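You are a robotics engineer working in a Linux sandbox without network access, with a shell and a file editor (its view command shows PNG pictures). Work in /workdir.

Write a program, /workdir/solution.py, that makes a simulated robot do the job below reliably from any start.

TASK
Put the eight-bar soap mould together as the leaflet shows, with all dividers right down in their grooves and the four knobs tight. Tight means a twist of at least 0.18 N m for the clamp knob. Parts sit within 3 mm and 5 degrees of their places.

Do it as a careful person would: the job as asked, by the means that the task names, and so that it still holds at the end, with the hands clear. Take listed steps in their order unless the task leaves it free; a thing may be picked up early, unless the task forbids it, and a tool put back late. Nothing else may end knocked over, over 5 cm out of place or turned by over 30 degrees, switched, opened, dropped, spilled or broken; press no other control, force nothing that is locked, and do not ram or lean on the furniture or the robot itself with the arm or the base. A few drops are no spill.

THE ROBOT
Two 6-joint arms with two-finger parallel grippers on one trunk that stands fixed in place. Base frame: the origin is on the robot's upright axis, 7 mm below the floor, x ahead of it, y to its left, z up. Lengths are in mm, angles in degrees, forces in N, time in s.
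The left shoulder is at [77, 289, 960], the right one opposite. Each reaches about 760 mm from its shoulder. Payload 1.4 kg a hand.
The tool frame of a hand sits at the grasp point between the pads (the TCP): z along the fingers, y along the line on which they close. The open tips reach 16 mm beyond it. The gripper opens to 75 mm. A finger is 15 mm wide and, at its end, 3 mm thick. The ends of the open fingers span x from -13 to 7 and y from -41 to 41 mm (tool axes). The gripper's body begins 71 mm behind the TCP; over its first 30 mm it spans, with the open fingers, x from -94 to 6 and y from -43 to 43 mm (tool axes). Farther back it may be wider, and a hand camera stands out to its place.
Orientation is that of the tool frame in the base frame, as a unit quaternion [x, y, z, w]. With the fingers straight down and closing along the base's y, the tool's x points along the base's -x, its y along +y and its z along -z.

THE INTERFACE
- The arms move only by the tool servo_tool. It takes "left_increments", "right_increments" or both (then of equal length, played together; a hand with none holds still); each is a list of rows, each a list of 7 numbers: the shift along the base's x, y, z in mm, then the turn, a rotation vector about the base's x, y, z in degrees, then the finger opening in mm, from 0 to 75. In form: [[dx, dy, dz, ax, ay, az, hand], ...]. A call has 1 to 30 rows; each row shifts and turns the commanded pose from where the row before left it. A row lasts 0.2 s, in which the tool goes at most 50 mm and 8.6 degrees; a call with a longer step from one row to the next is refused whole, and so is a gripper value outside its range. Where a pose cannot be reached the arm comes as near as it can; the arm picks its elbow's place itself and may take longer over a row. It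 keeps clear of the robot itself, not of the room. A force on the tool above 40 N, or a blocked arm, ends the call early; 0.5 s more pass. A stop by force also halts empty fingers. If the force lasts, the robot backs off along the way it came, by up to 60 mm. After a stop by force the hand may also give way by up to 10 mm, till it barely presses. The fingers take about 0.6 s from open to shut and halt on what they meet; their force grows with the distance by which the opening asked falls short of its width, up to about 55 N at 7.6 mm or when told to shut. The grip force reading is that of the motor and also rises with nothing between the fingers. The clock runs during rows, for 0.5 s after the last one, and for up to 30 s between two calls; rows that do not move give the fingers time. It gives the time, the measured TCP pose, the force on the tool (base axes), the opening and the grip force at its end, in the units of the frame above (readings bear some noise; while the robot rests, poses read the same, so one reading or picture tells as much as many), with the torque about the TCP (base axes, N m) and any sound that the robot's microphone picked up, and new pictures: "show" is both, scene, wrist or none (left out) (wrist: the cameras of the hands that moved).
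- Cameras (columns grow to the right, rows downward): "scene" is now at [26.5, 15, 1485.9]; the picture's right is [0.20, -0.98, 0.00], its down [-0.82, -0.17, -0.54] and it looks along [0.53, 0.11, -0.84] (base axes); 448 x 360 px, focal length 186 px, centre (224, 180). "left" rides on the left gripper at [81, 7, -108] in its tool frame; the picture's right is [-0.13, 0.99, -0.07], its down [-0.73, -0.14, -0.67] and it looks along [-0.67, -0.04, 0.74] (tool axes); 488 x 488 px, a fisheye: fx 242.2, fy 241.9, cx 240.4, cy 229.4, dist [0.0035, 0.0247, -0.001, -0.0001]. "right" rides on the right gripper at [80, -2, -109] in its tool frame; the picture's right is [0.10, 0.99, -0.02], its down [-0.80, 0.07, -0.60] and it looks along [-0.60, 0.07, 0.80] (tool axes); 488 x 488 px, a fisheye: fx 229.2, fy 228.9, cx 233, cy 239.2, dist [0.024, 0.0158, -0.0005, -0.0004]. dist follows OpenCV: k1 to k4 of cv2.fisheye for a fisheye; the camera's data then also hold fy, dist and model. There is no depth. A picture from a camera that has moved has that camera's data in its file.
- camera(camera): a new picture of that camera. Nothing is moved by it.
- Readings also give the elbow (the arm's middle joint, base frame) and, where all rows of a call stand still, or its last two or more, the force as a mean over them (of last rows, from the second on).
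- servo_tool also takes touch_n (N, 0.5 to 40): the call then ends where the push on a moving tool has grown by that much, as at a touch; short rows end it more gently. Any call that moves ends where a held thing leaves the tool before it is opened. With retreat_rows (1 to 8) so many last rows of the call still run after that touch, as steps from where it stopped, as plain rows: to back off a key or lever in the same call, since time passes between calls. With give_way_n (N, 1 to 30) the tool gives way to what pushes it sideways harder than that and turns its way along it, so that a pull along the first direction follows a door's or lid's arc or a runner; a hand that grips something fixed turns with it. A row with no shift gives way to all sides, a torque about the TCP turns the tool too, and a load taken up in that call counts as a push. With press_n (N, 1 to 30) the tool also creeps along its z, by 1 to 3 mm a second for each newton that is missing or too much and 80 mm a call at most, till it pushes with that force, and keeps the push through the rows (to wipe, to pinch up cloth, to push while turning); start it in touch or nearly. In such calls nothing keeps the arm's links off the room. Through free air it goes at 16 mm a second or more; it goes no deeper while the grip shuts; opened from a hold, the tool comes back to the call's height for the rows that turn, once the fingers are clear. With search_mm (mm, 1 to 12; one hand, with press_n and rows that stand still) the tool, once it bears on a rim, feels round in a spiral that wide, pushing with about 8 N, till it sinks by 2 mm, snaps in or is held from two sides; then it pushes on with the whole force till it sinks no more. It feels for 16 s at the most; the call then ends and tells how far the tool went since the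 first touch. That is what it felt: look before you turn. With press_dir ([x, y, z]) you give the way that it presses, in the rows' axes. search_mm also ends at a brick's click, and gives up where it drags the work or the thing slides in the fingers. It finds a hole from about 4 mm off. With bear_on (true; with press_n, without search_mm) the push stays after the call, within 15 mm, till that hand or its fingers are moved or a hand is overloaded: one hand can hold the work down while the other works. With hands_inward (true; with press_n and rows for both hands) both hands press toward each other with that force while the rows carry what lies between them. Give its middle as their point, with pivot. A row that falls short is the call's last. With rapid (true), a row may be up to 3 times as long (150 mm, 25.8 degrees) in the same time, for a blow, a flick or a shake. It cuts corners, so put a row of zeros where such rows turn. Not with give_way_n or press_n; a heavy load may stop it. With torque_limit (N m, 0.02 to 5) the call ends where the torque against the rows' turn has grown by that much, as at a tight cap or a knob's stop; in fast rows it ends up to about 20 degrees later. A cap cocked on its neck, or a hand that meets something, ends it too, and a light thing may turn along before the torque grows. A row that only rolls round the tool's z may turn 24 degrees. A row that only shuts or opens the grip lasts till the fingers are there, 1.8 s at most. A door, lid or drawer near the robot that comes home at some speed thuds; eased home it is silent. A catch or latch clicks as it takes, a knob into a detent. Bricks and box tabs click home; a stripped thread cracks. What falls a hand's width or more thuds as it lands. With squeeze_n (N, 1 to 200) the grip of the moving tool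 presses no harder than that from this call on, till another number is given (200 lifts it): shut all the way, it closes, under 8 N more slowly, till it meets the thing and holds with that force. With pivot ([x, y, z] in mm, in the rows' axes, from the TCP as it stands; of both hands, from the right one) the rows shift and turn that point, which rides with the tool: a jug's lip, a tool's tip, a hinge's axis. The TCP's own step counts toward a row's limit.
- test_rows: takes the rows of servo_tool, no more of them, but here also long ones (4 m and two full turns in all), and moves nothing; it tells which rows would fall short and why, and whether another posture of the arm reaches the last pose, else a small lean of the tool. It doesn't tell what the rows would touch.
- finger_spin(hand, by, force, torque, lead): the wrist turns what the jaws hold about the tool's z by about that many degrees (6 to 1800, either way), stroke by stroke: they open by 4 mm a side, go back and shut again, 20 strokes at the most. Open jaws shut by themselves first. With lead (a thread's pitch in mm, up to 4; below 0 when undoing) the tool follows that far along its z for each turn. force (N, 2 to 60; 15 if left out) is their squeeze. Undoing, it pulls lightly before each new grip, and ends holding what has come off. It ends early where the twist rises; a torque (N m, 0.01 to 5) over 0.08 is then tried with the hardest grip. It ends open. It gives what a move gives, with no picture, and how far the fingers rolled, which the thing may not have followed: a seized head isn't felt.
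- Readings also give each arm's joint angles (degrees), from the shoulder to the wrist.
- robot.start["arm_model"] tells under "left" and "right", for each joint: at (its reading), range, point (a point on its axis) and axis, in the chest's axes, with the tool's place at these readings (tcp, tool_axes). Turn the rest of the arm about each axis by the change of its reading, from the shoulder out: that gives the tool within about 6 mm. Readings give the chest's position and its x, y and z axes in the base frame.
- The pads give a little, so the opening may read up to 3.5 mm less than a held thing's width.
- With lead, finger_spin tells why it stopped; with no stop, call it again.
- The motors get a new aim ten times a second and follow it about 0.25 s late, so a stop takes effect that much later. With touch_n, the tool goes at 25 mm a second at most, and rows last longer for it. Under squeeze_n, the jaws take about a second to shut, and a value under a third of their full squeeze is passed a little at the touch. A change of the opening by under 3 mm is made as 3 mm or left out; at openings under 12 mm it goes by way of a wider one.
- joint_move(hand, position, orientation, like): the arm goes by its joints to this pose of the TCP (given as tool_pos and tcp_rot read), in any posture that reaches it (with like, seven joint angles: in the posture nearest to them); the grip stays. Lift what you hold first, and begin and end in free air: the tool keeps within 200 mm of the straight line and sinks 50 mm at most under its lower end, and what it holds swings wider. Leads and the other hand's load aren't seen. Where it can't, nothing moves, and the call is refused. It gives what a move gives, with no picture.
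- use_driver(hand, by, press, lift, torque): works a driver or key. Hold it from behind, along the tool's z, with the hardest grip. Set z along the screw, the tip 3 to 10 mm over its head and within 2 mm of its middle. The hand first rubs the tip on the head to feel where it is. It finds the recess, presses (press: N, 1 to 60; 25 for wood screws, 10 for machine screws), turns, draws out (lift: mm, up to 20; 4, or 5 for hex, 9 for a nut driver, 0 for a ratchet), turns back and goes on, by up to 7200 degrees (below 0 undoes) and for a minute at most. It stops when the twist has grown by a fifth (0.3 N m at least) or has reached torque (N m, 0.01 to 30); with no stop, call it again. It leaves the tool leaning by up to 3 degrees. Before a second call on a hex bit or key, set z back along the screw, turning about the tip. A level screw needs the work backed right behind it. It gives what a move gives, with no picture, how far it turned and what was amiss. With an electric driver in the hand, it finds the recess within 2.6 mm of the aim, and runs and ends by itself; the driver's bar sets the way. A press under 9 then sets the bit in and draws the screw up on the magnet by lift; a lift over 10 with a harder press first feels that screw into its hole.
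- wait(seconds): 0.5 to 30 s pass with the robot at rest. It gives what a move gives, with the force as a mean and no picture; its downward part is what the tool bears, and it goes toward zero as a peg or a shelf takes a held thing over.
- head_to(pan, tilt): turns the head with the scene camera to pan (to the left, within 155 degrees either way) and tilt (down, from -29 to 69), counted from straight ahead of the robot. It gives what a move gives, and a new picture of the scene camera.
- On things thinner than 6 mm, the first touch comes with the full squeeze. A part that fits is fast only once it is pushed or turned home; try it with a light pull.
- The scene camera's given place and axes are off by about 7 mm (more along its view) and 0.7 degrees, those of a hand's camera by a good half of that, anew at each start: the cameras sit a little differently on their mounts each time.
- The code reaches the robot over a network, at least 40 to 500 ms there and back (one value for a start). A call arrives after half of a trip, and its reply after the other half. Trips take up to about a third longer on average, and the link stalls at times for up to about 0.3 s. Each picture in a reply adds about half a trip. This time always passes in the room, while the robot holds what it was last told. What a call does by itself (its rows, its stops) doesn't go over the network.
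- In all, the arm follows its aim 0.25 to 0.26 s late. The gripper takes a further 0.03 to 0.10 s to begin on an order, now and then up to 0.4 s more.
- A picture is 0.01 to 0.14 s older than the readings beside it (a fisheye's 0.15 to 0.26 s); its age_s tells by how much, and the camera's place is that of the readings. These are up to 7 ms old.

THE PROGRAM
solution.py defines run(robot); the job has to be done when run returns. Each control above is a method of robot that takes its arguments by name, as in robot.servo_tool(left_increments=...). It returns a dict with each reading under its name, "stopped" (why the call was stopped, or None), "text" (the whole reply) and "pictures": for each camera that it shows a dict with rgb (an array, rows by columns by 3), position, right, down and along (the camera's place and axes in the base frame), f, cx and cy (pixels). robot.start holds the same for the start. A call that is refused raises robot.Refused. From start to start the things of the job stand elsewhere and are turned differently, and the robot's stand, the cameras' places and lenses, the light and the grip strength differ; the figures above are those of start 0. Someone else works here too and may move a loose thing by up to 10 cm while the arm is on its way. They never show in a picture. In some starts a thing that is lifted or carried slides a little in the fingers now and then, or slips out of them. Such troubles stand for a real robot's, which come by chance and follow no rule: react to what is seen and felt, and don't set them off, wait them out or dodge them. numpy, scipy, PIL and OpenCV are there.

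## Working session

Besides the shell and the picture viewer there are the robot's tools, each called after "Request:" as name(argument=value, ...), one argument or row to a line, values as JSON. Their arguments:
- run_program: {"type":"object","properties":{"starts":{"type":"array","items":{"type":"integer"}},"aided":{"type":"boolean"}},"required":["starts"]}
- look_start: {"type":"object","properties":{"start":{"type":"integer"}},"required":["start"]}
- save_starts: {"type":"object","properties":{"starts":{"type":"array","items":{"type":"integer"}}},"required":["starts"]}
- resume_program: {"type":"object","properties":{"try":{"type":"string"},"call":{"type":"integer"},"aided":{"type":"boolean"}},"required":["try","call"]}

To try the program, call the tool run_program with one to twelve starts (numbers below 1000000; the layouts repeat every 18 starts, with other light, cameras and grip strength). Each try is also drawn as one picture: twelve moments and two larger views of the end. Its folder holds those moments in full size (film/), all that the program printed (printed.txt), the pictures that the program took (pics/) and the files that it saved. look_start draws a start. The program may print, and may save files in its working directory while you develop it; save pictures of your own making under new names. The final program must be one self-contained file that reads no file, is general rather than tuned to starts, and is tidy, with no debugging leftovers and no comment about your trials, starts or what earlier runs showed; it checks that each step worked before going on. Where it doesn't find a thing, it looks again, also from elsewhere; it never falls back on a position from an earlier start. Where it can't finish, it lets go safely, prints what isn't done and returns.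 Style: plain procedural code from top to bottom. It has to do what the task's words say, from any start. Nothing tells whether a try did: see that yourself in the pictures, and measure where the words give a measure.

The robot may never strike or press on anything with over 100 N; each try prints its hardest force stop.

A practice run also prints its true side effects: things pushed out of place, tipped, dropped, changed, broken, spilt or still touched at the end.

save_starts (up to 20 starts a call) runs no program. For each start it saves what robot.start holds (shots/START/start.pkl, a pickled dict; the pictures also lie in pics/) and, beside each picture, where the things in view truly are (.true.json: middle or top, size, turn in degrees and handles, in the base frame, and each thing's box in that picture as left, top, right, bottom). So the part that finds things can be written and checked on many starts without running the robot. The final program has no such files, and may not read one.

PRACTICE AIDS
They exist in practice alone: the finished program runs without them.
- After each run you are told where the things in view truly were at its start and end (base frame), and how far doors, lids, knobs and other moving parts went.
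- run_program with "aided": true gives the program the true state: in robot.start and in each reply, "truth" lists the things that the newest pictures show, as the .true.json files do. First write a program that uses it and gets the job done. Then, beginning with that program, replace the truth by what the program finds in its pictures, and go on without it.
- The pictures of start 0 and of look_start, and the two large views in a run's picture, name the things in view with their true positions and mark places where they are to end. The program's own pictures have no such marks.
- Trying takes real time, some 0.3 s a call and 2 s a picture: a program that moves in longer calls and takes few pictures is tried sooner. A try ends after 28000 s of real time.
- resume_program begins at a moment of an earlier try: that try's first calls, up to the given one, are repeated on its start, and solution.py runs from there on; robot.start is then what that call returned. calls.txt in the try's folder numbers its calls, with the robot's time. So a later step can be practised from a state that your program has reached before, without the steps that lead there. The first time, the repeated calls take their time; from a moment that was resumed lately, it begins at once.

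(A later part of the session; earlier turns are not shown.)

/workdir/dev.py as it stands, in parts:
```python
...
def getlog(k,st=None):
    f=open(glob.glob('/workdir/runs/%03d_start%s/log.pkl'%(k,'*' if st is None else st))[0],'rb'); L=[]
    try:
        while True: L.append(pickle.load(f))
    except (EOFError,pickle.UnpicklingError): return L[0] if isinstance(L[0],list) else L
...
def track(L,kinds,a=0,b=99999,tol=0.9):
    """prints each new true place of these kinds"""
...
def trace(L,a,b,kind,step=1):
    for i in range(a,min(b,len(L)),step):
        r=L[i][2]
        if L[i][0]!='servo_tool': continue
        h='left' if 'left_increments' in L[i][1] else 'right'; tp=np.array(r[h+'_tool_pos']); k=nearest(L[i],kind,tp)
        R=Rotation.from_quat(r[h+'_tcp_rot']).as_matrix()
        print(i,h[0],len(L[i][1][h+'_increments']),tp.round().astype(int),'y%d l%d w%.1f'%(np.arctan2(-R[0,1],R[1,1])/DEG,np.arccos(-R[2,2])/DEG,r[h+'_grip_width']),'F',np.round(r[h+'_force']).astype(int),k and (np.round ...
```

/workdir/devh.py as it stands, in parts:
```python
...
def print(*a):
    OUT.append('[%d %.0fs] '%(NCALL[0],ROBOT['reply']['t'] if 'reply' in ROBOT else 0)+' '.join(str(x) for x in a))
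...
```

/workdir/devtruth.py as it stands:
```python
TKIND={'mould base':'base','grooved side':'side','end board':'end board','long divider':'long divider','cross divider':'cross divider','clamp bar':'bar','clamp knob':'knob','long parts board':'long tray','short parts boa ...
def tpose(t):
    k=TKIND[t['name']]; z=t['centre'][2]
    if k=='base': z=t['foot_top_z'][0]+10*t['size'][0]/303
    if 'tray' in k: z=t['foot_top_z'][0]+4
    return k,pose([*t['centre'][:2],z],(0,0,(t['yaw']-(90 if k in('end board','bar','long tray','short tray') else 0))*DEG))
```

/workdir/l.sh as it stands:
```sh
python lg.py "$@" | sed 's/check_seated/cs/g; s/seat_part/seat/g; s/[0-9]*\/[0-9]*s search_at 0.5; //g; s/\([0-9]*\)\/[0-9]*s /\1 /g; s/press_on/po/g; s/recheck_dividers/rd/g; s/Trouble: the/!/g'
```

```bash
cd /workdir && cat src/g_plan.py
```

```text
# ---------------------------------------------------------------- choosing hands and grips

def make_seats():
    """Where each part belongs on the base, in the leaflet's order."""
    def seat(x, y, z, degrees):
        return pose((x, y, z), (0, 0, degrees * DEG))

    return {"side": [seat(0, -90, 32.5, 0), seat(0, 90, 32.5, 180)],
            "end board": [seat(113.4, 0, 32.5, 90), seat(-113.4, 0, 32.5, -90)],
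            "long divider": [seat(0, 0, 32.2, 0)],
            "cross divider": [seat(x, 0, 32.2, 90) for x in (-54.7, 0, 54.7)],
            "bar": [seat(x, 0, 60, 90) for x in (-128.6, 128.6)],
            "knob": [seat(x, y, 74, 0) for x, y, _ in STUDS]}


SEATS = make_seats()
ENTRY = {"side": 69, "end board": 45, "long divider": 45, "cross divider": 45, "bar": 24, "knob": 14}  # over the seat
WEIGHT = {"side": 1.4, "end board": 0.6, "long divider": 0.4, "cross divider": 0.3, "bar": 0.9, "knob": 0.1}  # about N


def seat_pose(seat, base=None):
    scaled = seat.copy()
    scaled[:3, 3] *= scale()
    return (place("base") if base is None else base) @ scaled


def seated(kind):
    return [name for name in NAMES[kind] if name in BODY and BODY[name]["parent"] == "base"]


def free_seats(kind):
    return [seat for seat in SEATS[kind] if not any(np.allclose(BODY[name]["seat"], seat) for name in seated(kind))]


def twins(kind):
    """The turns that leave a part looking the same."""
    if kind == "knob":
        return spin(2, np.arange(24) * 15 * DEG)
    axes = {"side": [1], "end board": [1], "bar": [0, 1, 2]}.get(kind, [2])
    return np.array([np.eye(4)] + [spin(axis, np.pi) for axis in axes])


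def grips(kind, all_faces):
    """Tool poses in a part's axes from which it can be held, and how awkward each one is."""
    half = SHAPE[kind]["half"] * scale()
    faces, places, yaws, leans = [0, 180, 90, -90], np.linspace(-0.75, 0.75, 11) * half[0], [0, 180], range(-16, 41, 8)
    if kind == "knob":
        faces, places, yaws = faces[:2], [0], [0, 90, 180, 270] if all_faces else yaws
        leans = range(-56, 57, 8) if all_faces else range(-24, 41, 8)
    poses, costs = [], []
    for roll in faces if all_faces else faces[:1]:
        height = half[1 if roll % 180 else 2]
        deepest = min((26 if kind == "side" else 24) * scale(), 2 * height - (4 if kind == "knob" else 1))
        depths = [deepest, 15] if deepest > 20 else [deepest, 8] if deepest > 12 else [deepest]
        for depth, x, yaw, lean in itertools.product(depths, places, np.radians(yaws), np.radians(leans)):
            tips = 16 * np.cos(lean) + max(6 * np.sin(lean), -4 * np.sin(lean))
            poses.append(spin(0, roll * DEG) @ hand_pose((x, 0, height - depth + tips), yaw, lean))
            costs.append((WEIGHT[kind] * x / 45) ** 2 + abs(x) / 100 + lean ** 2 + 1.5 * (depth < deepest))
    ends = apply(inv(np.array(poses)), half * [(-1, 0, 1), (1, 0, 1)])
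    unseen = np.any(ends[..., 0] - 81 > 0.15 * (ends[..., 2] + 108), 1)
    return np.array(poses), np.array(costs) + 0.7 * unseen * (kind in ("end board", "cross divider"))


def grip_width(kind, grip):
    half = SHAPE[kind]["half"] * scale()
    return 2 * half[np.argmax(np.abs(grip[..., :3, 1]), -1) * (kind != "knob")]


def strain(hand, poses, rise=0.0):
    """How near the joints come to their limits at these tool poses and rise mm above them; inf: out of reach."""
    room = np.minimum(reach(hand, poses)[1], reach(hand, raised(poses, rise))[1]) / DEG
    return np.where(room > 3, (np.maximum(14 - room, 0) / 8) ** 2, np.inf)


def finger_room(poses, openings, boxes):
    """Least gap between the boxes and a hand at each pose and opening."""
    middles = HAND_BALLS[:, :3] + np.multiply.outer(openings / 2, np.outer(HAND_BALLS[:, 4], (0, 1, 0)))
    radii = HAND_BALLS[:, 3] + np.clip(HAND_BALLS[:, 3] - 8, 0, 4)
    return clearance(apply(poses, middles), radii, boxes, 6.0)


def access(hand, name, spots, held, rise, slack=4.0):
    """Cost of each grip on the part at each spot, coming from above with slack mm beside each finger."""
    poses = spots[:, None] @ held
    slant = poses[..., 2, 2] + 1
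    cost = np.where(slant < 0.55, strain(hand, poses, rise) + (8 * np.maximum(slant - 0.25, 0)) ** 2, np.inf)
    able = np.isfinite(cost)
    if able.any():
        openings = np.broadcast_to(grip_width(BODY[name]["kind"], held), able.shape)[able] + 2 * slack
        boxes = solids([name])
        room = finger_room(shift(z=3) @ poses[able], openings, boxes)
        cost[able] += np.where(room > -3.5, 0.3 * np.maximum(3 - room, 0) ** 2, np.inf)
    return cost


def resting_spots(name):
    """Poses on the mould at which a part may be stood down for a new grip."""
    kind = BODY[name]["kind"]
    if "divider" in kind:
        return np.zeros((0, 4, 4))
    floor = {"bar": 55, "knob": 65}.get(kind, LINER[2])
    across = (-128.6, 128.6) if kind == "knob" else (-55, 0, 55)
    spots = np.array([seat_pose(pose((x, y, floor + SHAPE[kind]["half"][2]), (0, 0, yaw * DEG)))
                      for x in across for y in (-35, 35) for yaw in range(0, 360, 20)])
    middles, radii = thing_balls(name)
    return spots[clearance(apply(shift(z=8) @ spots, middles), radii, solids([name])) > 6]


def meeting_spots(all_faces):
    """Poses over the mould at which a part may pass from hand to hand."""
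    rolls = range(0, 360, 45) if all_faces else [0]
    return np.array([shift(x, y, bench() + z) @ spin(2, yaw * DEG) @ spin(0, roll * DEG)
                     for x, y, z in ((350, 0, 170), (420, 0, 170), (380, 70, 170), (380, -70, 170), (370, 0, 240))
                     for yaw in range(0, 360, 30) for roll in rolls])


def hands_apart(kind, held):
    """For each pair of grips, the gap between two hands that hold the part so."""
    bulk = HAND_BALLS[(HAND_BALLS[:, 3] > 12) & (np.abs(HAND_BALLS[:, 1]) != 10), :4]
    tips = [(0, 0, 8, 12), (-10, 0, -12, 20)]
    if kind == "knob":
        tips = [(x, y, z, 1) for x, z in ((0, 12), (-8, 0)) for y in (-17, 17)]
    bulk = np.vstack([bulk, tips, [(-15, 0, -40, 28), (-45, 0, -45, 28), (-72, 0, -58, 24)]])
    middles, radii = np.float32(apply(held, bulk[:, :3])), np.float32(bulk[:, 3])
    return np.array([ball_gap(middles, radii, one, radii) for one in middles])


def reach_cost(base, holds):
    """How hard the seats are to reach with the base at that pose, given the grips for each kind."""
    total = 0.0
    for kind, (held, awkward) in holds.items():
        for seat in SEATS[kind]:
            poses = (seat_pose(seat, base) @ twins(kind))[:, None] @ held
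            upright = poses[..., 2, 2] < -0.7
            costs = [strain(hand, poses[upright], ENTRY[kind] * scale() + 20) for hand in HANDS]
            if kind == "knob":
                total += max(1 / (0.02 + np.isfinite(costs).mean(1).max()) - 2, 0)
            else:
                total += min(30, (costs + np.broadcast_to(awkward, upright.shape)[upright]).min())
    return total


def better_stand():
    """Where to draw the base so that the arms reach all of it; None if it is well placed."""
    base = place("base")
    holds = {kind: tuple(part[::3] for part in grips(kind, False)) for kind in ("side", "end board", "bar")}
    holds["knob"] = tuple(part[:9] for part in grips("knob", False))
    inset = half_size("base") - 4
    rim = np.vstack([frame_points(*inset[:2]), lattice((-1, 1), (-1, 1), [0]) * inset])
    boxes = solids(family("base"))[1:]
    least = min(clearance(apply(base, rim), 4, boxes), 4)
    best, lowest = None, reach_cost(base, holds) - 5
    for x, y, degrees in itertools.product(range(0, -71, -7), (0, -10, 10, -20, 20, -30, 30), range(-20, 21, 4)):
        way = np.array([nudge(base, share * np.array([x, y, 0, 0, 0, degrees * DEG])) for share in (0.3, 0.65, 1)])
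        cost = (x * x + y * y) / 30 ** 2 + (degrees / 10) ** 2
        on_bench = apply(inv(ROBOT["bench edge"]) @ way[-1], rim)[:, 0].min() > 0
        if cost < lowest and on_bench and clearance(apply(way, rim), 4, boxes).min() >= least - 1:
            cost += reach_cost(way[-1], holds)
            if cost < lowest:
                best, lowest = way[-1], cost
    return best


def seating_cost(hand, name, goals, held):
    """Cost of putting a part in its seat, for each of its twin poses there and each grip."""
    kind = BODY[name]["kind"]
    cost = access(hand, name, goals, held, ENTRY[kind] * scale() + 14, 5.0)
    if kind == "knob":
        for side in (-1, 1):
            cost += np.minimum(strain(hand, (goals @ spin(2, side * 35 * DEG))[:, None] @ held), 2)
    return cost


def taking_ways(name, held):
    """Poses into which the closing fingers may square a loose part, and what that costs with each grip."""
    T, kind = place(name), BODY[name]["kind"]
    if kind == "knob":
        return T @ twins(kind), np.zeros((1, len(held)))
    lean = np.arctan2(T[2, 1], T[2, 2])
    skews = np.array([0, 10, 20] if 25 * DEG < abs(lean) < 78 * DEG else [0]) * DEG
    rim = shift(z=half_size(name)[2] - 8)
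    costs = np.outer((skews / 0.2) ** 2, np.where(held[:, 2, 2] < -0.5, 1, 1000))
    costs += (len(skews) > 1) * np.minimum((held[:, 0, 3] / 15) ** 2, 8)  # what it leans on stands near its ends
    return T @ rim @ spin(0, -np.sign(lean) * skews) @ inv(rim), costs


def next_step(name, seats, whim, detours):
    """The next thing to do to get a part to one of the seats, with the cost of the whole way.

    whim adds chance to the choice of grips; with detours the part may be stood down or handed over on its way.
    """
    kind, holder = BODY[name]["kind"], BODY[name]["parent"]
    now = place(name) @ twins(kind)
    upward = tool(holder)[:3, 2] * -1 if holder in HANDS else UP
    set_place(name, now[np.argmax(now[:, :3, 2] @ upward - 1e-3 * np.arange(len(now)))], holder)
    all_faces = place(name)[:3, 2] @ upward < 0.5
    held, awkward = grips(kind, all_faces)
    awkward += whim * RNG.random(len(held))
    if holder in HANDS:
        held, awkward = np.concatenate([held, [inv(place(name)) @ tool(holder)]]), np.r_[awkward, 50]
    goals = np.concatenate([seat_pose(seat) @ twins(kind) for seat in seats])
    starts, skewing = taking_ways(name, held)
    taking = {hand: access(hand, name, starts, held, 50) + awkward + skewing for hand in HANDS if holder not in HANDS}

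    to_go, steps = {}, {}
    for hand in HANDS:
        cost = seating_cost(hand, name, goals, held)
        to_go[hand], steps[hand] = cost.min(0), [dict(do="seat", spot=goals[i]) for i in cost.argmin(0)]

    def first_step():
        if holder in HANDS:
            return dict(steps[holder][-1], hand=holder, cost=to_go[holder][-1])
        hand = min(HANDS, key=lambda h: (taking[h] + to_go[h]).min())
        total = taking[hand] + to_go[hand]
        i, j = np.unravel_index(total.argmin(), total.shape)
        return dict(do="take", hand=hand, grip=inv(place(name)) @ starts[i] @ held[j], cost=total[i, j],
                    then=steps[hand][j])

    def improve(hand, cost, step_for):
        for j in np.flatnonzero(cost < to_go[hand]):
            to_go[hand][j], steps[hand][j] = cost[j], step_for(j)

    if not detours:
        return first_step()
    rests, meetings = resting_spots(name), meeting_spots(all_faces)
    resting = {hand: access(hand, name, rests, held, 70) for hand in HANDS}
    meeting = {hand: strain(hand, meetings[:, None] @ held) + strain(hand, meetings[:, None] @ held @ shift(z=-45))
               for hand in HANDS}
    apart = hands_apart(kind, held)
    crowding = np.where(apart > 10, (np.maximum(25 - apart, 0) / 10) ** 2, np.inf)
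    for _ in range(3):
        for hand in HANDS:
            if len(rests):
                onward = np.min([(resting[h] + awkward + to_go[h]).min(1) for h in HANDS], 0)
                cost = resting[hand] + onward[:, None] + 5
                improve(hand, cost.min(0), lambda j: dict(do="rest", spot=rests[cost[:, j].argmin()]))
            for spot, mine, theirs in zip(meetings, meeting[hand], meeting[OTHER[hand]] + awkward + to_go[OTHER[hand]]):
                able = np.flatnonzero(np.isfinite(theirs))
                if len(able) and np.isfinite(mine).any():
                    cost = crowding[:, able] + theirs[able]
                    improve(hand, mine + cost.min(1) + 5,
                            lambda j: dict(do="pass", spot=spot, grip=held[able[cost[j].argmin()]]))
    return first_step()
```

```bash
cd /workdir && sed -n '/^def trace/,$p' dev.py; python -c "
from dev import *
L=getlog(20,70)
trace(L,270,322,'long divider')
L=getlog(20,63)
print()
trace(L,341,368,'cross divider')
" | cut -c1-200
```

```text
def trace(L,a,b,kind,step=1):
    for i in range(a,min(b,len(L)),step):
        r=L[i][2]
        if L[i][0]!='servo_tool': continue
        h='left' if 'left_increments' in L[i][1] else 'right'; tp=np.array(r[h+'_tool_pos']); k=nearest(L[i],kind,tp)
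        R=Rotation.from_quat(r[h+'_tcp_rot']).as_matrix()
        print(i,h[0],len(L[i][1][h+'_increments']),tp.round().astype(int),'y%d l%d w%.1f'%(np.arctan2(-R[0,1],R[1,1])/DEG,np.arccos(-R[2,2])/DEG,r[h+'_grip_width']),'F',np.round(r[h+'_force']).astype(int),k and (np.round(k['centre']).astype(int).tolist(),int(k['yaw']),k['tilt']))
270 l 11 [511 429 840] y11 l3 w3.4 F [-2  0 -2] ([515, 434, 824], -167, 0)
272 l 8 [522 254 906] y-2 l6 w3.0 F [-2  0 -1] ([529, 253, 871], 178, 3)
273 l 8 [477  83 886] y-17 l4 w3.0 F [ 6 -2  1] ([484, 75, 850], 163, 0)
275 l 8 [471  88 854] y-18 l2 w3.0 F [-5  2 -1] ([476, 79, 817], 163, 5)
276 l 11 [474  86 854] y-17 l1 w3.0 F [-4  2 -1] ([478, 77, 817], 163, 5)
278 l 11 [473  86 856] y-17 l1 w3.0 F [ 3 -2 -1] ([477, 79, 819], 163, 6)
279 l 11 [472  88 850] y-17 l2 w3.0 F [ 3 -1  0] ([475, 80, 813], 163, 7)
280 l 11 [474  87 853] y-17 l1 w3.0 F [ 6 -3  1] ([478, 79, 816], 163, 6)
282 l 11 [470  88 852] y-17 l2 w3.0 F [-8  4 -2] ([474, 81, 815], 163, 7)
283 l 30 [475  87 849] y-17 l1 w3.0 F [-6  4  1] ([479, 79, 813], 163, 7)
285 l 30 [476  85 848] y-17 l1 w3.0 F [-1  1  1] ([480, 78, 811], 163, 8)
287 l 5 [474  86 851] y-18 l2 w3.0 F [ 5 -1 -2] ([478, 79, 814], 163, 8)
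289 l 11 [474  86 859] y-17 l1 w3.0 F [-5  2 -2] ([479, 79, 823], 163, 7)
291 l 11 [474  86 852] y-18 l1 w3.0 F [-6  4 -2] ([479, 78, 815], 163, 8)
292 l 11 [475  86 852] y-18 l1 w3.0 F [-7  3 -3] ([478, 78, 815], 162, 8)
293 l 11 [475  86 848] y-18 l1 w3.0 F [ 5 -2 -1] ([478, 79, 811], 163, 8)
295 l 11 [475  86 852] y-18 l1 w3.0 F [ 4 -2 -1] ([477, 78, 816], 163, 8)
296 l 30 [476  85 846] y-17 l2 w3.0 F [-8  5 -2] ([478, 78, 810], 163, 8)
298 l 30 [478  84 845] y-18 l2 w3.0 F [ 0  1 -1] ([479, 77, 810], 163, 9)
300 l 30 [478  84 841] y-18 l3 w3.0 F [ 6 -3  1] ([478, 78, 807], 162, 10)
302 l 21 [481  83 833] y-18 l5 w3.0 F [-4  2 10] ([479, 78, 802], 163, 12)
304 r 18 [453 -18 932] y37 l52 w74.9 F [-2 -2  0] ([479, 78, 802], 163, 12)
306 r 18 [ 254 -473  995] y-26 l13 w74.9 F [2 0 1] ([479, 78, 802], 163, 12)
307 l 9 [474  86 855] y-17 l15 w3.0 F [ 3 -2 -1] ([474, 79, 827], 163, 4)
308 r 17 [446 -27 946] y37 l54 w74.9 F [-2 -1  0] ([474, 79, 827], 163, 4)
310 r 17 [ 254 -472  995] y-26 l13 w74.9 F [ 2 -1  1] ([474, 79, 827], 163, 4)
311 l 11 [475  86 856] y-18 l19 w3.0 F [-1  1 -1] ([476, 79, 829], 162, 1)
313 l 11 [476  85 855] y-18 l19 w3.0 F [ 1  0 -1] ([477, 78, 828], 162, 1)
314 l 11 [479  85 857] y-17 l19 w3.0 F [ 0  1 -1] ([480, 77, 831], 163, 1)
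315 l 30 [482  83 850] y-17 l20 w3.0 F [-4  2  0] ([484, 76, 824], 163, 1)
317 l 30 [480  84 844] y-17 l20 w3.0 F [ 0  1 -2] ([483, 77, 818], 163, 3)
319 l 21 [485  84 814] y-17 l20 w3.0 F [0 1 4] ([488, 76, 789], 163, 5)
321 l 2 [485  84 814] y-17 l20 w3.0 F [2 0 3] ([488, 76, 789], 163, 5)

341 r 11 [ 472 -234  844] y6 l38 w3.5 F [ 0  0 -2] ([533, -225, 834], -172, 0)
343 r 10 [525 -79 899] y50 l36 w3.5 F [-4 -2 -1] ([564, -30, 884], -129, 3)
344 r 9 [492  78 870] y91 l40 w3.5 F [-2 -2  0] ([488, 144, 854], -87, 0)
346 r 6 [495  72 852] y91 l39 w3.5 F [-1 -1  0] ([490, 140, 836], -87, 1)
347 r 11 [495  74 852] y91 l40 w3.5 F [5 2 0] ([491, 141, 836], -87, 0)
349 r 11 [493  76 846] y91 l39 w3.5 F [-3 -2 -1] ([489, 141, 829], -87, 1)
350 r 11 [496  76 857] y91 l40 w3.5 F [2 2 0] ([491, 144, 841], -87, 0)
351 r 30 [495  80 844] y92 l41 w3.5 F [4 1 1] ([490, 147, 829], -87, 1)
353 r 30 [495  77 839] y91 l40 w3.2 F [-4 -2 -1] ([490, 147, 828], -87, 1)
355 r 21 [495  79 818] y92 l43 w3.2 F [-3 -4  3] ([491, 149, 817], -87, 10)
357 l 15 [384 122 902] y-28 l48 w74.8 F [-1  2  1] ([382, 139, 787], -87, 1)
359 l 14 [251 473 997] y29 l12 w74.8 F [ 2 -1  0] ([382, 139, 787], -87, 1)
360 r 8 [493  78 841] y92 l34 w3.2 F [ 2  2 -4] ([488, 148, 829], -87, 2)
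362 r 11 [493  76 841] y91 l34 w3.2 F [-6 -2 -4] ([488, 148, 829], -87, 2)
364 r 11 [493  75 847] y91 l35 w3.2 F [ 2  4 -3] ([488, 147, 835], -87, 2)
365 r 11 [493  74 848] y91 l34 w3.2 F [ 4  4 -2] ([488, 146, 836], -87, 2)
366 r 11 [493  74 847] y91 l34 w3.2 F [-7 -2 -4] ([488, 146, 836], -87, 2)
```

```bash
cd /workdir && cat src/e_motion.py
```

```text
# ---------------------------------------------------------------- keeping clear

def solids(without=()):
    """Boxes to keep clear of: the pose that leads into each one's axes, and its two corners."""
    found = [(np.eye(4), np.array([(-2000, -2000, 0), (2000, 2000, bench() if "base" in BODY else 800)])),
             (np.eye(4), np.array([(-300, -405, 825), (158, 405, 925)])),
             (np.eye(4), np.array([(-300, -75, 0), (85, 75, 1600)]))]
    for kind, T in layout(without).values():
        extra = np.array([[-12], [12]]) * (kind == "leaflet")
        found += [(inv(T), box * scale() + extra) for box in SHAPE[kind]["solids"]]
    return found


def clearance(middles, radii, boxes, most=40.0):
    """Least gap between the boxes and each set of balls (..., n, 3), counted up to most."""
    points = middles.reshape(-1, 3)
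    radii = np.broadcast_to(radii, middles.shape[:-1]).ravel()
    gaps, floor = np.full(len(points), most), points[:, 2] - radii - most
    for back, (low, high) in boxes:
        rise = back[:3, 2]
        near = np.flatnonzero(floor < np.maximum(rise * low, rise * high).sum() - rise @ back[:3, 3])
        beyond = np.abs(apply(back, points[near]) - (low + high) / 2) - (high - low) / 2
        inside = np.minimum(np.maximum(np.maximum(beyond[:, 0], beyond[:, 1]), beyond[:, 2]), 0)
        beyond = np.maximum(beyond, 0)
        gaps[near] = np.minimum(gaps[near], np.sqrt(np.einsum("ij,ij->i", beyond, beyond)) + inside - radii[near])
    return gaps.reshape(middles.shape[:-1]).min(-1)


def ball_gap(middles, radii, other_middles, other_radii):
    """Least gap between each set of balls (..., n, 3) and one other set."""
    square = (np.sum(middles ** 2, -1)[..., None] + np.sum(other_middles ** 2, -1) - 2 * middles @ other_middles.T)
    return ((np.sqrt(np.abs(square)) - other_radii).min(-1) - radii).min(-1)


def thing_balls(name):
    """Middles, in its own axes, and radii of balls that fill a thing."""
    half = half_size(name)
    radius = min(half.min(), 6.0)
    rows = [np.linspace(radius - h, h - radius, 1 + int(np.ceil((h - radius) / 4))) for h in half]
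    middles = np.array(list(itertools.product(*rows)))
    return middles, np.full(len(middles), radius)


def load_of(hand):
    return next((name for name, body in BODY.items() if body["parent"] == hand), None)


def path_clearance(hand, path):
    """Least gap of an arm and its load to all else, in each posture."""
    middles, radii = arm_balls(hand, path, max(ARM[hand]["width"], ARM[hand]["opening"]))
    middles, radii = np.delete(middles, np.s_[-13:-10], -2), np.delete(radii, np.s_[-13:-10])
    load = load_of(hand)
    if load:
        carried, carried_radii = thing_balls(load)
        middles = np.concatenate([middles, apply(tool(hand, path) @ inv(tool(hand)) @ place(load), carried)], -2)
        radii = np.r_[radii, carried_radii]
    return np.minimum(clearance(middles, radii, solids([load])), ball_gap(middles, radii, *arm_balls(OTHER[hand])) - 10)


# ---------------------------------------------------------------- moving
# The joints stick: each one trails its command by a lag that is learnt for both directions and added to it.

FIRST_LAG = np.array([[-0.35, -1.4, -0.7, -0.7, -0.6, -0.5], [0.35, 0.8, 0.7, 0.7, 0.6, 0.5]]) * DEG
STIFFNESS = np.array([80, 80, 80, 11, 11, 11.0])  # N m a radian


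def read_joints(hand, reply):
    return inverse(hand, pose(reply[f"{hand}_tool_pos"], Rotation.from_quat(reply[f"{hand}_tcp_rot"]).as_rotvec()))[0]


def wake(robot):
    ROBOT.update(robot=robot, reply=robot.start)
    for hand, arm in ARM.items():
        read_arm_build(hand, robot.start)
        q, width = read_joints(hand, robot.start), robot.start[f"{hand}_grip_width"]
        arm.update(read=q, command=q, sent=forward(hand, q), way=np.zeros(6), lag=FIRST_LAG.copy(),
                   droop=FIRST_LAG.mean(0), tweak=np.zeros(6), width=width, opening=min(width, 75.0),
                   mount=inv(forward(hand, q)) @ picture_pose(robot.start["pictures"][hand]))


def order(control, **arguments):
    """Call one of the robot's controls and take in its readings."""
    reply = ROBOT["reply"] = getattr(ROBOT["robot"], control)(**arguments)
    for hand in HANDS:
        note_joints(hand, read_joints(hand, reply))
        ARM[hand]["width"] = reply[f"{hand}_grip_width"]
    return reply


def send(hand, commands, openings=(), **options):
    """Run through joint commands, one a row, the first ones with these openings. Tells whether all of them ran."""
    arm, rows, poses = ARM[hand], [], [ARM[hand]["sent"]]
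    units, pace = np.array([1, 1, 1, DEG, DEG, DEG]), 3 if options.get("rapid") else 1
    for command, opening in itertools.zip_longest(commands, openings, fillvalue=arm["opening"]):
        step = gap(poses[-1], forward(hand, command)) / units
        parts = 1 + int(max(norm(step[:3]) / 48, norm(step[3:]) / 8.4) / pace)
        step = np.round(step / parts, 1)
        for _ in range(parts):
            rows.append([*map(float, step), float(opening)])
            poses.append(nudge(poses[-1], step * units))
    for first in range(0, len(rows), 30):
        idle = ARM[OTHER[hand]]["read"]
        reply = order("servo_tool", **{f"{hand}_increments": rows[first:first + 30]}, **options)
        if reply["stopped"]:  # a stop also sets the other arm's command to where that arm is
            ARM[OTHER[hand]].update(sent=forward(OTHER[hand], idle), command=idle)
        sent, done = where_it_ended(hand, reply, poses[first:first + 31])
        arm.update(sent=sent, command=inverse(hand, sent)[0])
        if load_of(hand) and not still_holds(hand):
            raise Trouble(f"the {load_of(hand)} slipped out of the fingers")
        if not done:
            return False
    arm["command"] = commands[-1]
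    return True


def where_it_ended(hand, reply, poses):
    """The commanded pose after a call that was to go through these poses, and whether it ran to its end."""
    short = re.search(r"out of reach.*row (\d+):.*short by ([\d.]+) mm and ([\d.]+) deg", reply["text"])
    if short and not reply["stopped"]:
        before, after = poses[int(short[1]) - 1:][:2]
        step = gap(after, before)
        share = (float(short[2]) + float(short[3])) / (norm(step[:3]) + norm(step[3:]) / DEG + 1e-6)
        return nudge(after, step * min(share, 1)), False
    if reply["stopped"] or "out of reach" in reply["text"]:
        return forward(hand, ARM[hand]["read"]), False
    return poses[-1], True


def still_holds(hand):
    return ARM[hand]["width"] > 0.4 * ARM[hand]["held width"]


def bend_for(hand, q, force):
    """By how much the commands must lead the joints for the tool to push with that force."""
    frames = arm_frames(hand, q)
    points, axes = joint_lines(hand, frames)
    return np.cross(axes, frames[-1][..., None, :3, 3] - points) @ np.asarray(force, float) / 1000 / STIFFNESS


def follow(hand, path, extra=0.0, **options):
    """Go through true joint angles, one set a row, and come to rest. extra is added to the commands."""
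    arm = ARM[hand]
    last, way = joints(hand), arm["way"]
    lead = np.clip(arm["command"] - arm["read"], *arm["lag"])
    commands = []
    for q in path:
        moving, rising = np.abs(q - last) > 0.12 * DEG, q > last
        moving |= (q - last) * way > 0
        way = np.where(moving, np.where(rising, 1, -1), way)
        lead = np.where(moving, np.where(rising, arm["lag"][1], arm["lag"][0]), lead)
        last = np.where(moving, q, last)
        commands.append(last - joint_error(hand, last - MEAN[SLOT[hand, "offset"]], way) + lead)
    commands = np.array(commands) + extra
    return send(hand, [*commands, commands[-1]], **options)


def tremble(hand, path, sizes, extra=0.0):
    """Go through true joint angles with a tremor, of these sizes against the lag, that keeps the joints free."""
    arm = ARM[hand]
    swing = np.diff(FIRST_LAG, axis=0)[0] / 2 * [RNG.choice((-1, 1)), 1, -1, 1, RNG.choice((-1, 1)), 1]
    middle = path - joint_error(hand, path - MEAN[SLOT[hand, "offset"]], 0) + arm["droop"] + arm["tweak"] + extra
    done = send(hand, [*(middle + np.outer(sizes * (-1.0) ** np.arange(len(path)), swing)), middle[-1]])
    arm["way"] = np.zeros(6)
    slot = SLOT[hand, "wobble"]
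    COV[slot, slot] += np.diag(0.25 * MEAN[SLOT[hand, "play"]] ** 2)
    return done


def ease_to(hand, T):
    """Bring the tool to a pose close by with a fading tremor, and learn from what is left."""
    arm, q = ARM[hand], postures(hand, [T])
    if tremble(hand, np.repeat(q, 10, 0), np.linspace(1.8, 0.4, 10)):
        arm["tweak"] = np.clip(arm["tweak"] + 0.45 * np.clip(q[0] - joints(hand), -DEG, DEG), -0.7 * DEG, 0.7 * DEG)
        arm["droop"] = np.clip(arm["droop"] + 0.15 * arm["tweak"], *(1.5 * FIRST_LAG))
        arm["tweak"] *= 0.85


def learn_lag(hand, step):
    """After a free move that ended with this step of the joints."""
    arm = ARM[hand]
    for joint in np.flatnonzero(np.abs(step) > 0.4 * DEG):
        side = int(step[joint] > 0)
        miss = arm["command"][joint] - arm["read"][joint] - arm["lag"][side, joint]
        arm["lag"][side, joint] += 0.3 * np.clip(miss, -0.5 * DEG, 0.5 * DEG)


def eased(rows):
    """Shares of the way for a move that would take so many rows at full speed, with a soft start and stop."""
    speeds = np.ones(int(rows) + 3)
    speeds[:2] *= (0.25, 0.7)
    speeds[-3:] *= (0.75, 0.4, 0.12)
    return np.cumsum(speeds) / speeds.sum()


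def postures(hand, poses):
    """Joint angles for tool poses, kept within the joints' limits."""
    limits = ARM[hand]["limits"] + MEAN[SLOT[hand, "offset"]][:, None]
    q = reach(hand, np.array(poses))[0]
    q += np.outer(np.maximum(limits[2, 0] + 3 * DEG - q[:, 2], 0), (0, -0.49, 1, -0.51, 0, 0))
    within = np.clip(q, limits[:, 0] + 1.3 * DEG, limits[:, 1] - 1.3 * DEG)
    if np.abs(within - q).max() > 5 * DEG or norm((tool(hand, within) - poses)[:, :3, 3]).max() > 15:
        raise Trouble("the arm does not reach that far")
    return within


def glide(hand, T, speed=15.0, free=True):
    """Move the tool along a straight line, by speed mm a row."""
    start = tool(hand)
    step = gap(start, T)
    shares = eased(max(norm(step[:3]), 200 * norm(step[3:])) / speed)
    path = postures(hand, [nudge(start, step * share) for share in shares])
    done = follow(hand, path)
    if done and free:
        learn_lag(hand, path[-1] - path[-3])
    return done


def lift(hand, height, speed=12.0):
    """Go straight up by height, or as far as the arm can."""
    start = tool(hand)
    heights = np.linspace(0, height, 12)[1:]
    within = np.cumprod(reach(hand, np.array([shift(z=h) @ start for h in heights]))[1] > -DEG).sum()
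    return glide(hand, shift(z=heights[max(within - 1, 0)]) @ start, speed)


def sweep(hand, a, b):
    """Rows that a move by the joints takes at full speed."""
    poses = forward(hand, np.linspace(a, b, 5))
    steps = np.array([gap(*pair) for pair in zip(poses, poses[1:])])
    return 4 * max(norm(steps[:, :3]).max() / 42, norm(steps[:, 3:]).max() / (7.8 * DEG))


def route(hand, goal):
    """Postures by which the arm gets to goal with the best gap to everything."""
    start = joints(hand)
    limits = ARM[hand]["limits"] + MEAN[SLOT[hand, "offset"]][:, None]
    ends = path_clearance(hand, np.array([start, goal]))
    rise = np.array([0, -1, 0.3, 0.3, 0, 0]) * DEG
    detours = [[]] + [via for k in (6, 12, 20, 30)
                      for via in ([(start + goal) / 2 + k * rise], [start + k * rise, goal + k * rise])]
    detours += [[end + RNG.uniform(0, 35) * rise + RNG.normal(size=6) * 15 * DEG for end in (start, goal)]
                for _ in range(40)]
    best = (-np.inf, None)
    for detour in detours:
        stops = [start, *(np.clip(q, limits[:, 0] + 4 * DEG, limits[:, 1] - 4 * DEG) for q in detour), goal]
        path = np.vstack([np.linspace(a, b, 3 + int(3 * sweep(hand, a, b))) for a, b in zip(stops, stops[1:])])
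        wanted = np.minimum(22, np.minimum(ends[0] + 60 * norm(path - start), ends[1] + 60 * norm(path - goal)) - 2)
        spare = (path_clearance(hand, path) - wanted).min()
        if spare > best[0]:
            best = (spare, stops)
        if spare >= 0:
            break
    if best[0] < -12:
        raise Trouble("there is no clear way for the arm")
    return best[1]


def travel(hand, goal):
    """Go by the joints to a posture, round whatever is in the way."""
    stops = route(hand, goal)
    ARM[hand]["tweak"] = np.zeros(6)
    for a, b in zip(stops, stops[1:]):
        if not follow(hand, a + np.outer(eased(sweep(hand, a, b)), b - a)):
            raise Trouble("the arm was stopped on its way")


def park(hand, aside=0.0):
    goal = reach(hand, hand_pose((245, 470 * SIGN[hand], 990), 30 * DEG * SIGN[hand], 10 * DEG))[0]
    goal[0] += aside * SIGN[hand]
    if np.abs(goal - joints(hand)).max() > 8 * DEG:
        travel(hand, goal)


def trim(hand, T, within, span=15.0, tries=3):
    """Correct the tool till points span mm ahead and behind are level with T's to within so many mm."""
    probes = [(-span, 0, 20), (span, 0, 20)]
    for attempt in range(tries + 1):
        miss = norm((apply(tool(hand), probes) - apply(T, probes)) * [1, 1, 0.4]).max()
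        if miss < within or attempt == tries:
            return miss
        ease_to(hand, T)


def set_fingers(hand, opening, **options):
    ARM[hand]["opening"] = float(np.clip(opening, 0, 75))
    send(hand, [ARM[hand]["command"]] * 2, **options)


def close_gently(hand, width):
    """Shut the fingers in small steps on something that wide, so that they do not knock it."""
    openings = np.arange(width - 2.9, ARM[hand]["width"] - 3.2, 3.2)[::-1]
    openings = openings[openings > 3.2]
    ARM[hand]["opening"] = 0.0
    send(hand, [ARM[hand]["command"]] * (len(openings) + 3), openings, squeeze_n=200)


def relax(hand):
    """Stop pushing."""
    follow(hand, [joints(hand)])


def back_off(hand):
    """Get a hand clear of whatever it is close to: upward, back along its fingers or by raising the arm."""
    relax(hand)
    if path_clearance(hand, joints(hand)[None])[0] > 20:
        return
    if not load_of(hand):
        set_fingers(hand, ARM[hand]["width"] + 12, squeeze_n=200)
    start, shares = tool(hand), eased(7)
    ways = [(-5, joints(hand) + np.outer(shares, (0, -8, 0, 0, 0, 0)) * DEG)]
    for merit, way in ((8, UP), (0, unit(UP - start[:3, 2])), (0, -start[:3, 2])):
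        with contextlib.suppress(Trouble):
            ways.append((merit, postures(hand, [pose(60 * share * way) @ start for share in shares])))
    follow(hand, max(ways, key=lambda way: way[0] + path_clearance(hand, way[1]).mean())[1])


def snapshot_of(camera):
    return make_view(camera, ROBOT["robot"].camera(camera=camera)["pictures"][camera])


def look(camera):
    """Take a picture and learn from it."""
    return study(snapshot_of(camera))
```

```bash
cd /workdir && ./l.sh 020 48 470 1300 | cut -c1-3800; python -c "
from dev import *
L=getlog(20,48)
track(L,['knob'],tol=6)
" | cut -c1-3000
```

```text
; 474 take K1 l; 480 ! Kis not where it was; 484 search_for knob; 493 take K2 r; 502 seat r K2; 507 dab_on r K2 3.0; 507 bear_on_tip r K2; 509 start_thread r K2; 514 tighten K2; 586 rd 1.0; 586 cs L; 587 po L 0.8 12.0; 596 take K1 l; 602 ! Kis not where it was; 606 search_for knob; 616 take K1 l; 620 ! Kis not where it was; 624 search_for knob; 635 take K3 l; 645 seat l K3; 651 dab_on l K3 3.0; 651 bear_on_tip l K3; 653 start_thread l K3; 658 tighten K3; 728 rd 1.0; 728 cs X3; 729 po X3 -0.2 12.0; 739 take K1 l; 746 ! Kis not where it was; 750 search_for knob; 758 take K1 l; 763 ! Kis not where it was; 767 search_for knob; 777 take K1 l; 781 ! Kis not where it was; 785 search_for knob; 797 take K1 l; 802 ! Kis not where it was; 806 search_for knob; 816 take K1 l; 818 ! Kis not where it was; 820 search_for knob; 828 take K4 l; 837 ! fingers did not get round the K4; 841 search_for knob; 850 take K1 l; 857 ! Kis not where it was; 861 search_for knob; 871 take K1 l; 875 ! Kis not where it was; 879 search_for knob; 891 take K4 l; 902 seat l K4; 909 dab_on l K4 3.0; 909 bear_on_tip l K4; 911 start_thread l K4; 916 tighten K4; 1023 rd 1.0; 1023 cs X1; 1026 po X1 -0.0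 12.0; 1037 cs X2; 1038 take K1 l; 1043 ! Kis not where it was; 1047 search_for knob; 1057 take K1 l; 1061 ! Kis not where it was; 1065 search_for knob; 1075 take K1 l; 1077 ! Kis not where it was; 1079 search_for knob; 1087 take K1 l; 1089 ! Kis not where it was; 1091 search_for knob; 1099 take K1 l; 1102 ! Kis not where it was; 1104 search_for knob; 1112 take K1 l; 1116 ! Kis not where it was; 1120 search_for knob; 1130 take K1 l; 1132 ! Kis not where it was; 1134 search_for knob; 1142 take K1 l; 1146 ! Kis not where it was; 1150 search_for knob; 1162 take K1 l; 1167 ! Kis not where it was; 1171 search_for knob; 1181 take K1 l; 1186 ! Kis not where it was; 1190 search_for knob; 1200 take K1 l; 1203 ! Kis not where it was; 1205 search_for knob; 1213 take K1 l; 1215 ! Kis not where it was; 1217 search_for knob; 1227 take K1 l; 1231 ! Kis not where it was; 1235 Giving up: a Kcould not be put in; 1240 Not done: 1 x knob; 1240 real 3896 cpu 247
#0 knob [292. -32. 758.] [749.0, 767.0] -25; #0 knob [292. -93. 758.] [749.0, 767.0] -83; #0 knob [ 312. -145.  766.] [757.0, 774.0] -136; #0 knob [ 275. -261.  759.] [748.0, 769.0] 5; #480 knob [281.  30. 758.] [749.0, 767.0] -26; #502 knob [ 313. -145.  825.] [817.0, 834.0] -136; #504 knob [326.  55. 891.] [882.0, 900.0] -60; #507 knob [327.  53. 849.] [840.0, 858.0] -60; #516 knob [329.  53. 836.] [827.0, 845.0] -124; #578 knob [330.  53. 829.] [821.0, 838.0] -130; #645 knob [292. -93. 815.] [806.0, 825.0] -83; #648 knob [329. 296. 890.] [881.0, 899.0] -152; #651 knob [329. 296. 850.] [841.0, 859.0] -152; #660 knob [329. 295. 836.] [828.0, 845.0] 153; #703 knob [329. 295. 831.] [823.0, 840.0] 132; #902 knob [ 274. -260.  812.] [801.0, 822.0] 5; #904 knob [501.  51. 885.] [876.0, 894.0] 43; #907 knob [499.  52. 847.] [838.0, 855.0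] 43; #918 knob [499.  53. 836.] [828.0, 845.0] 4; #1003 knob [499.  53. 830.] [821.0, 839.0] -131; 
```

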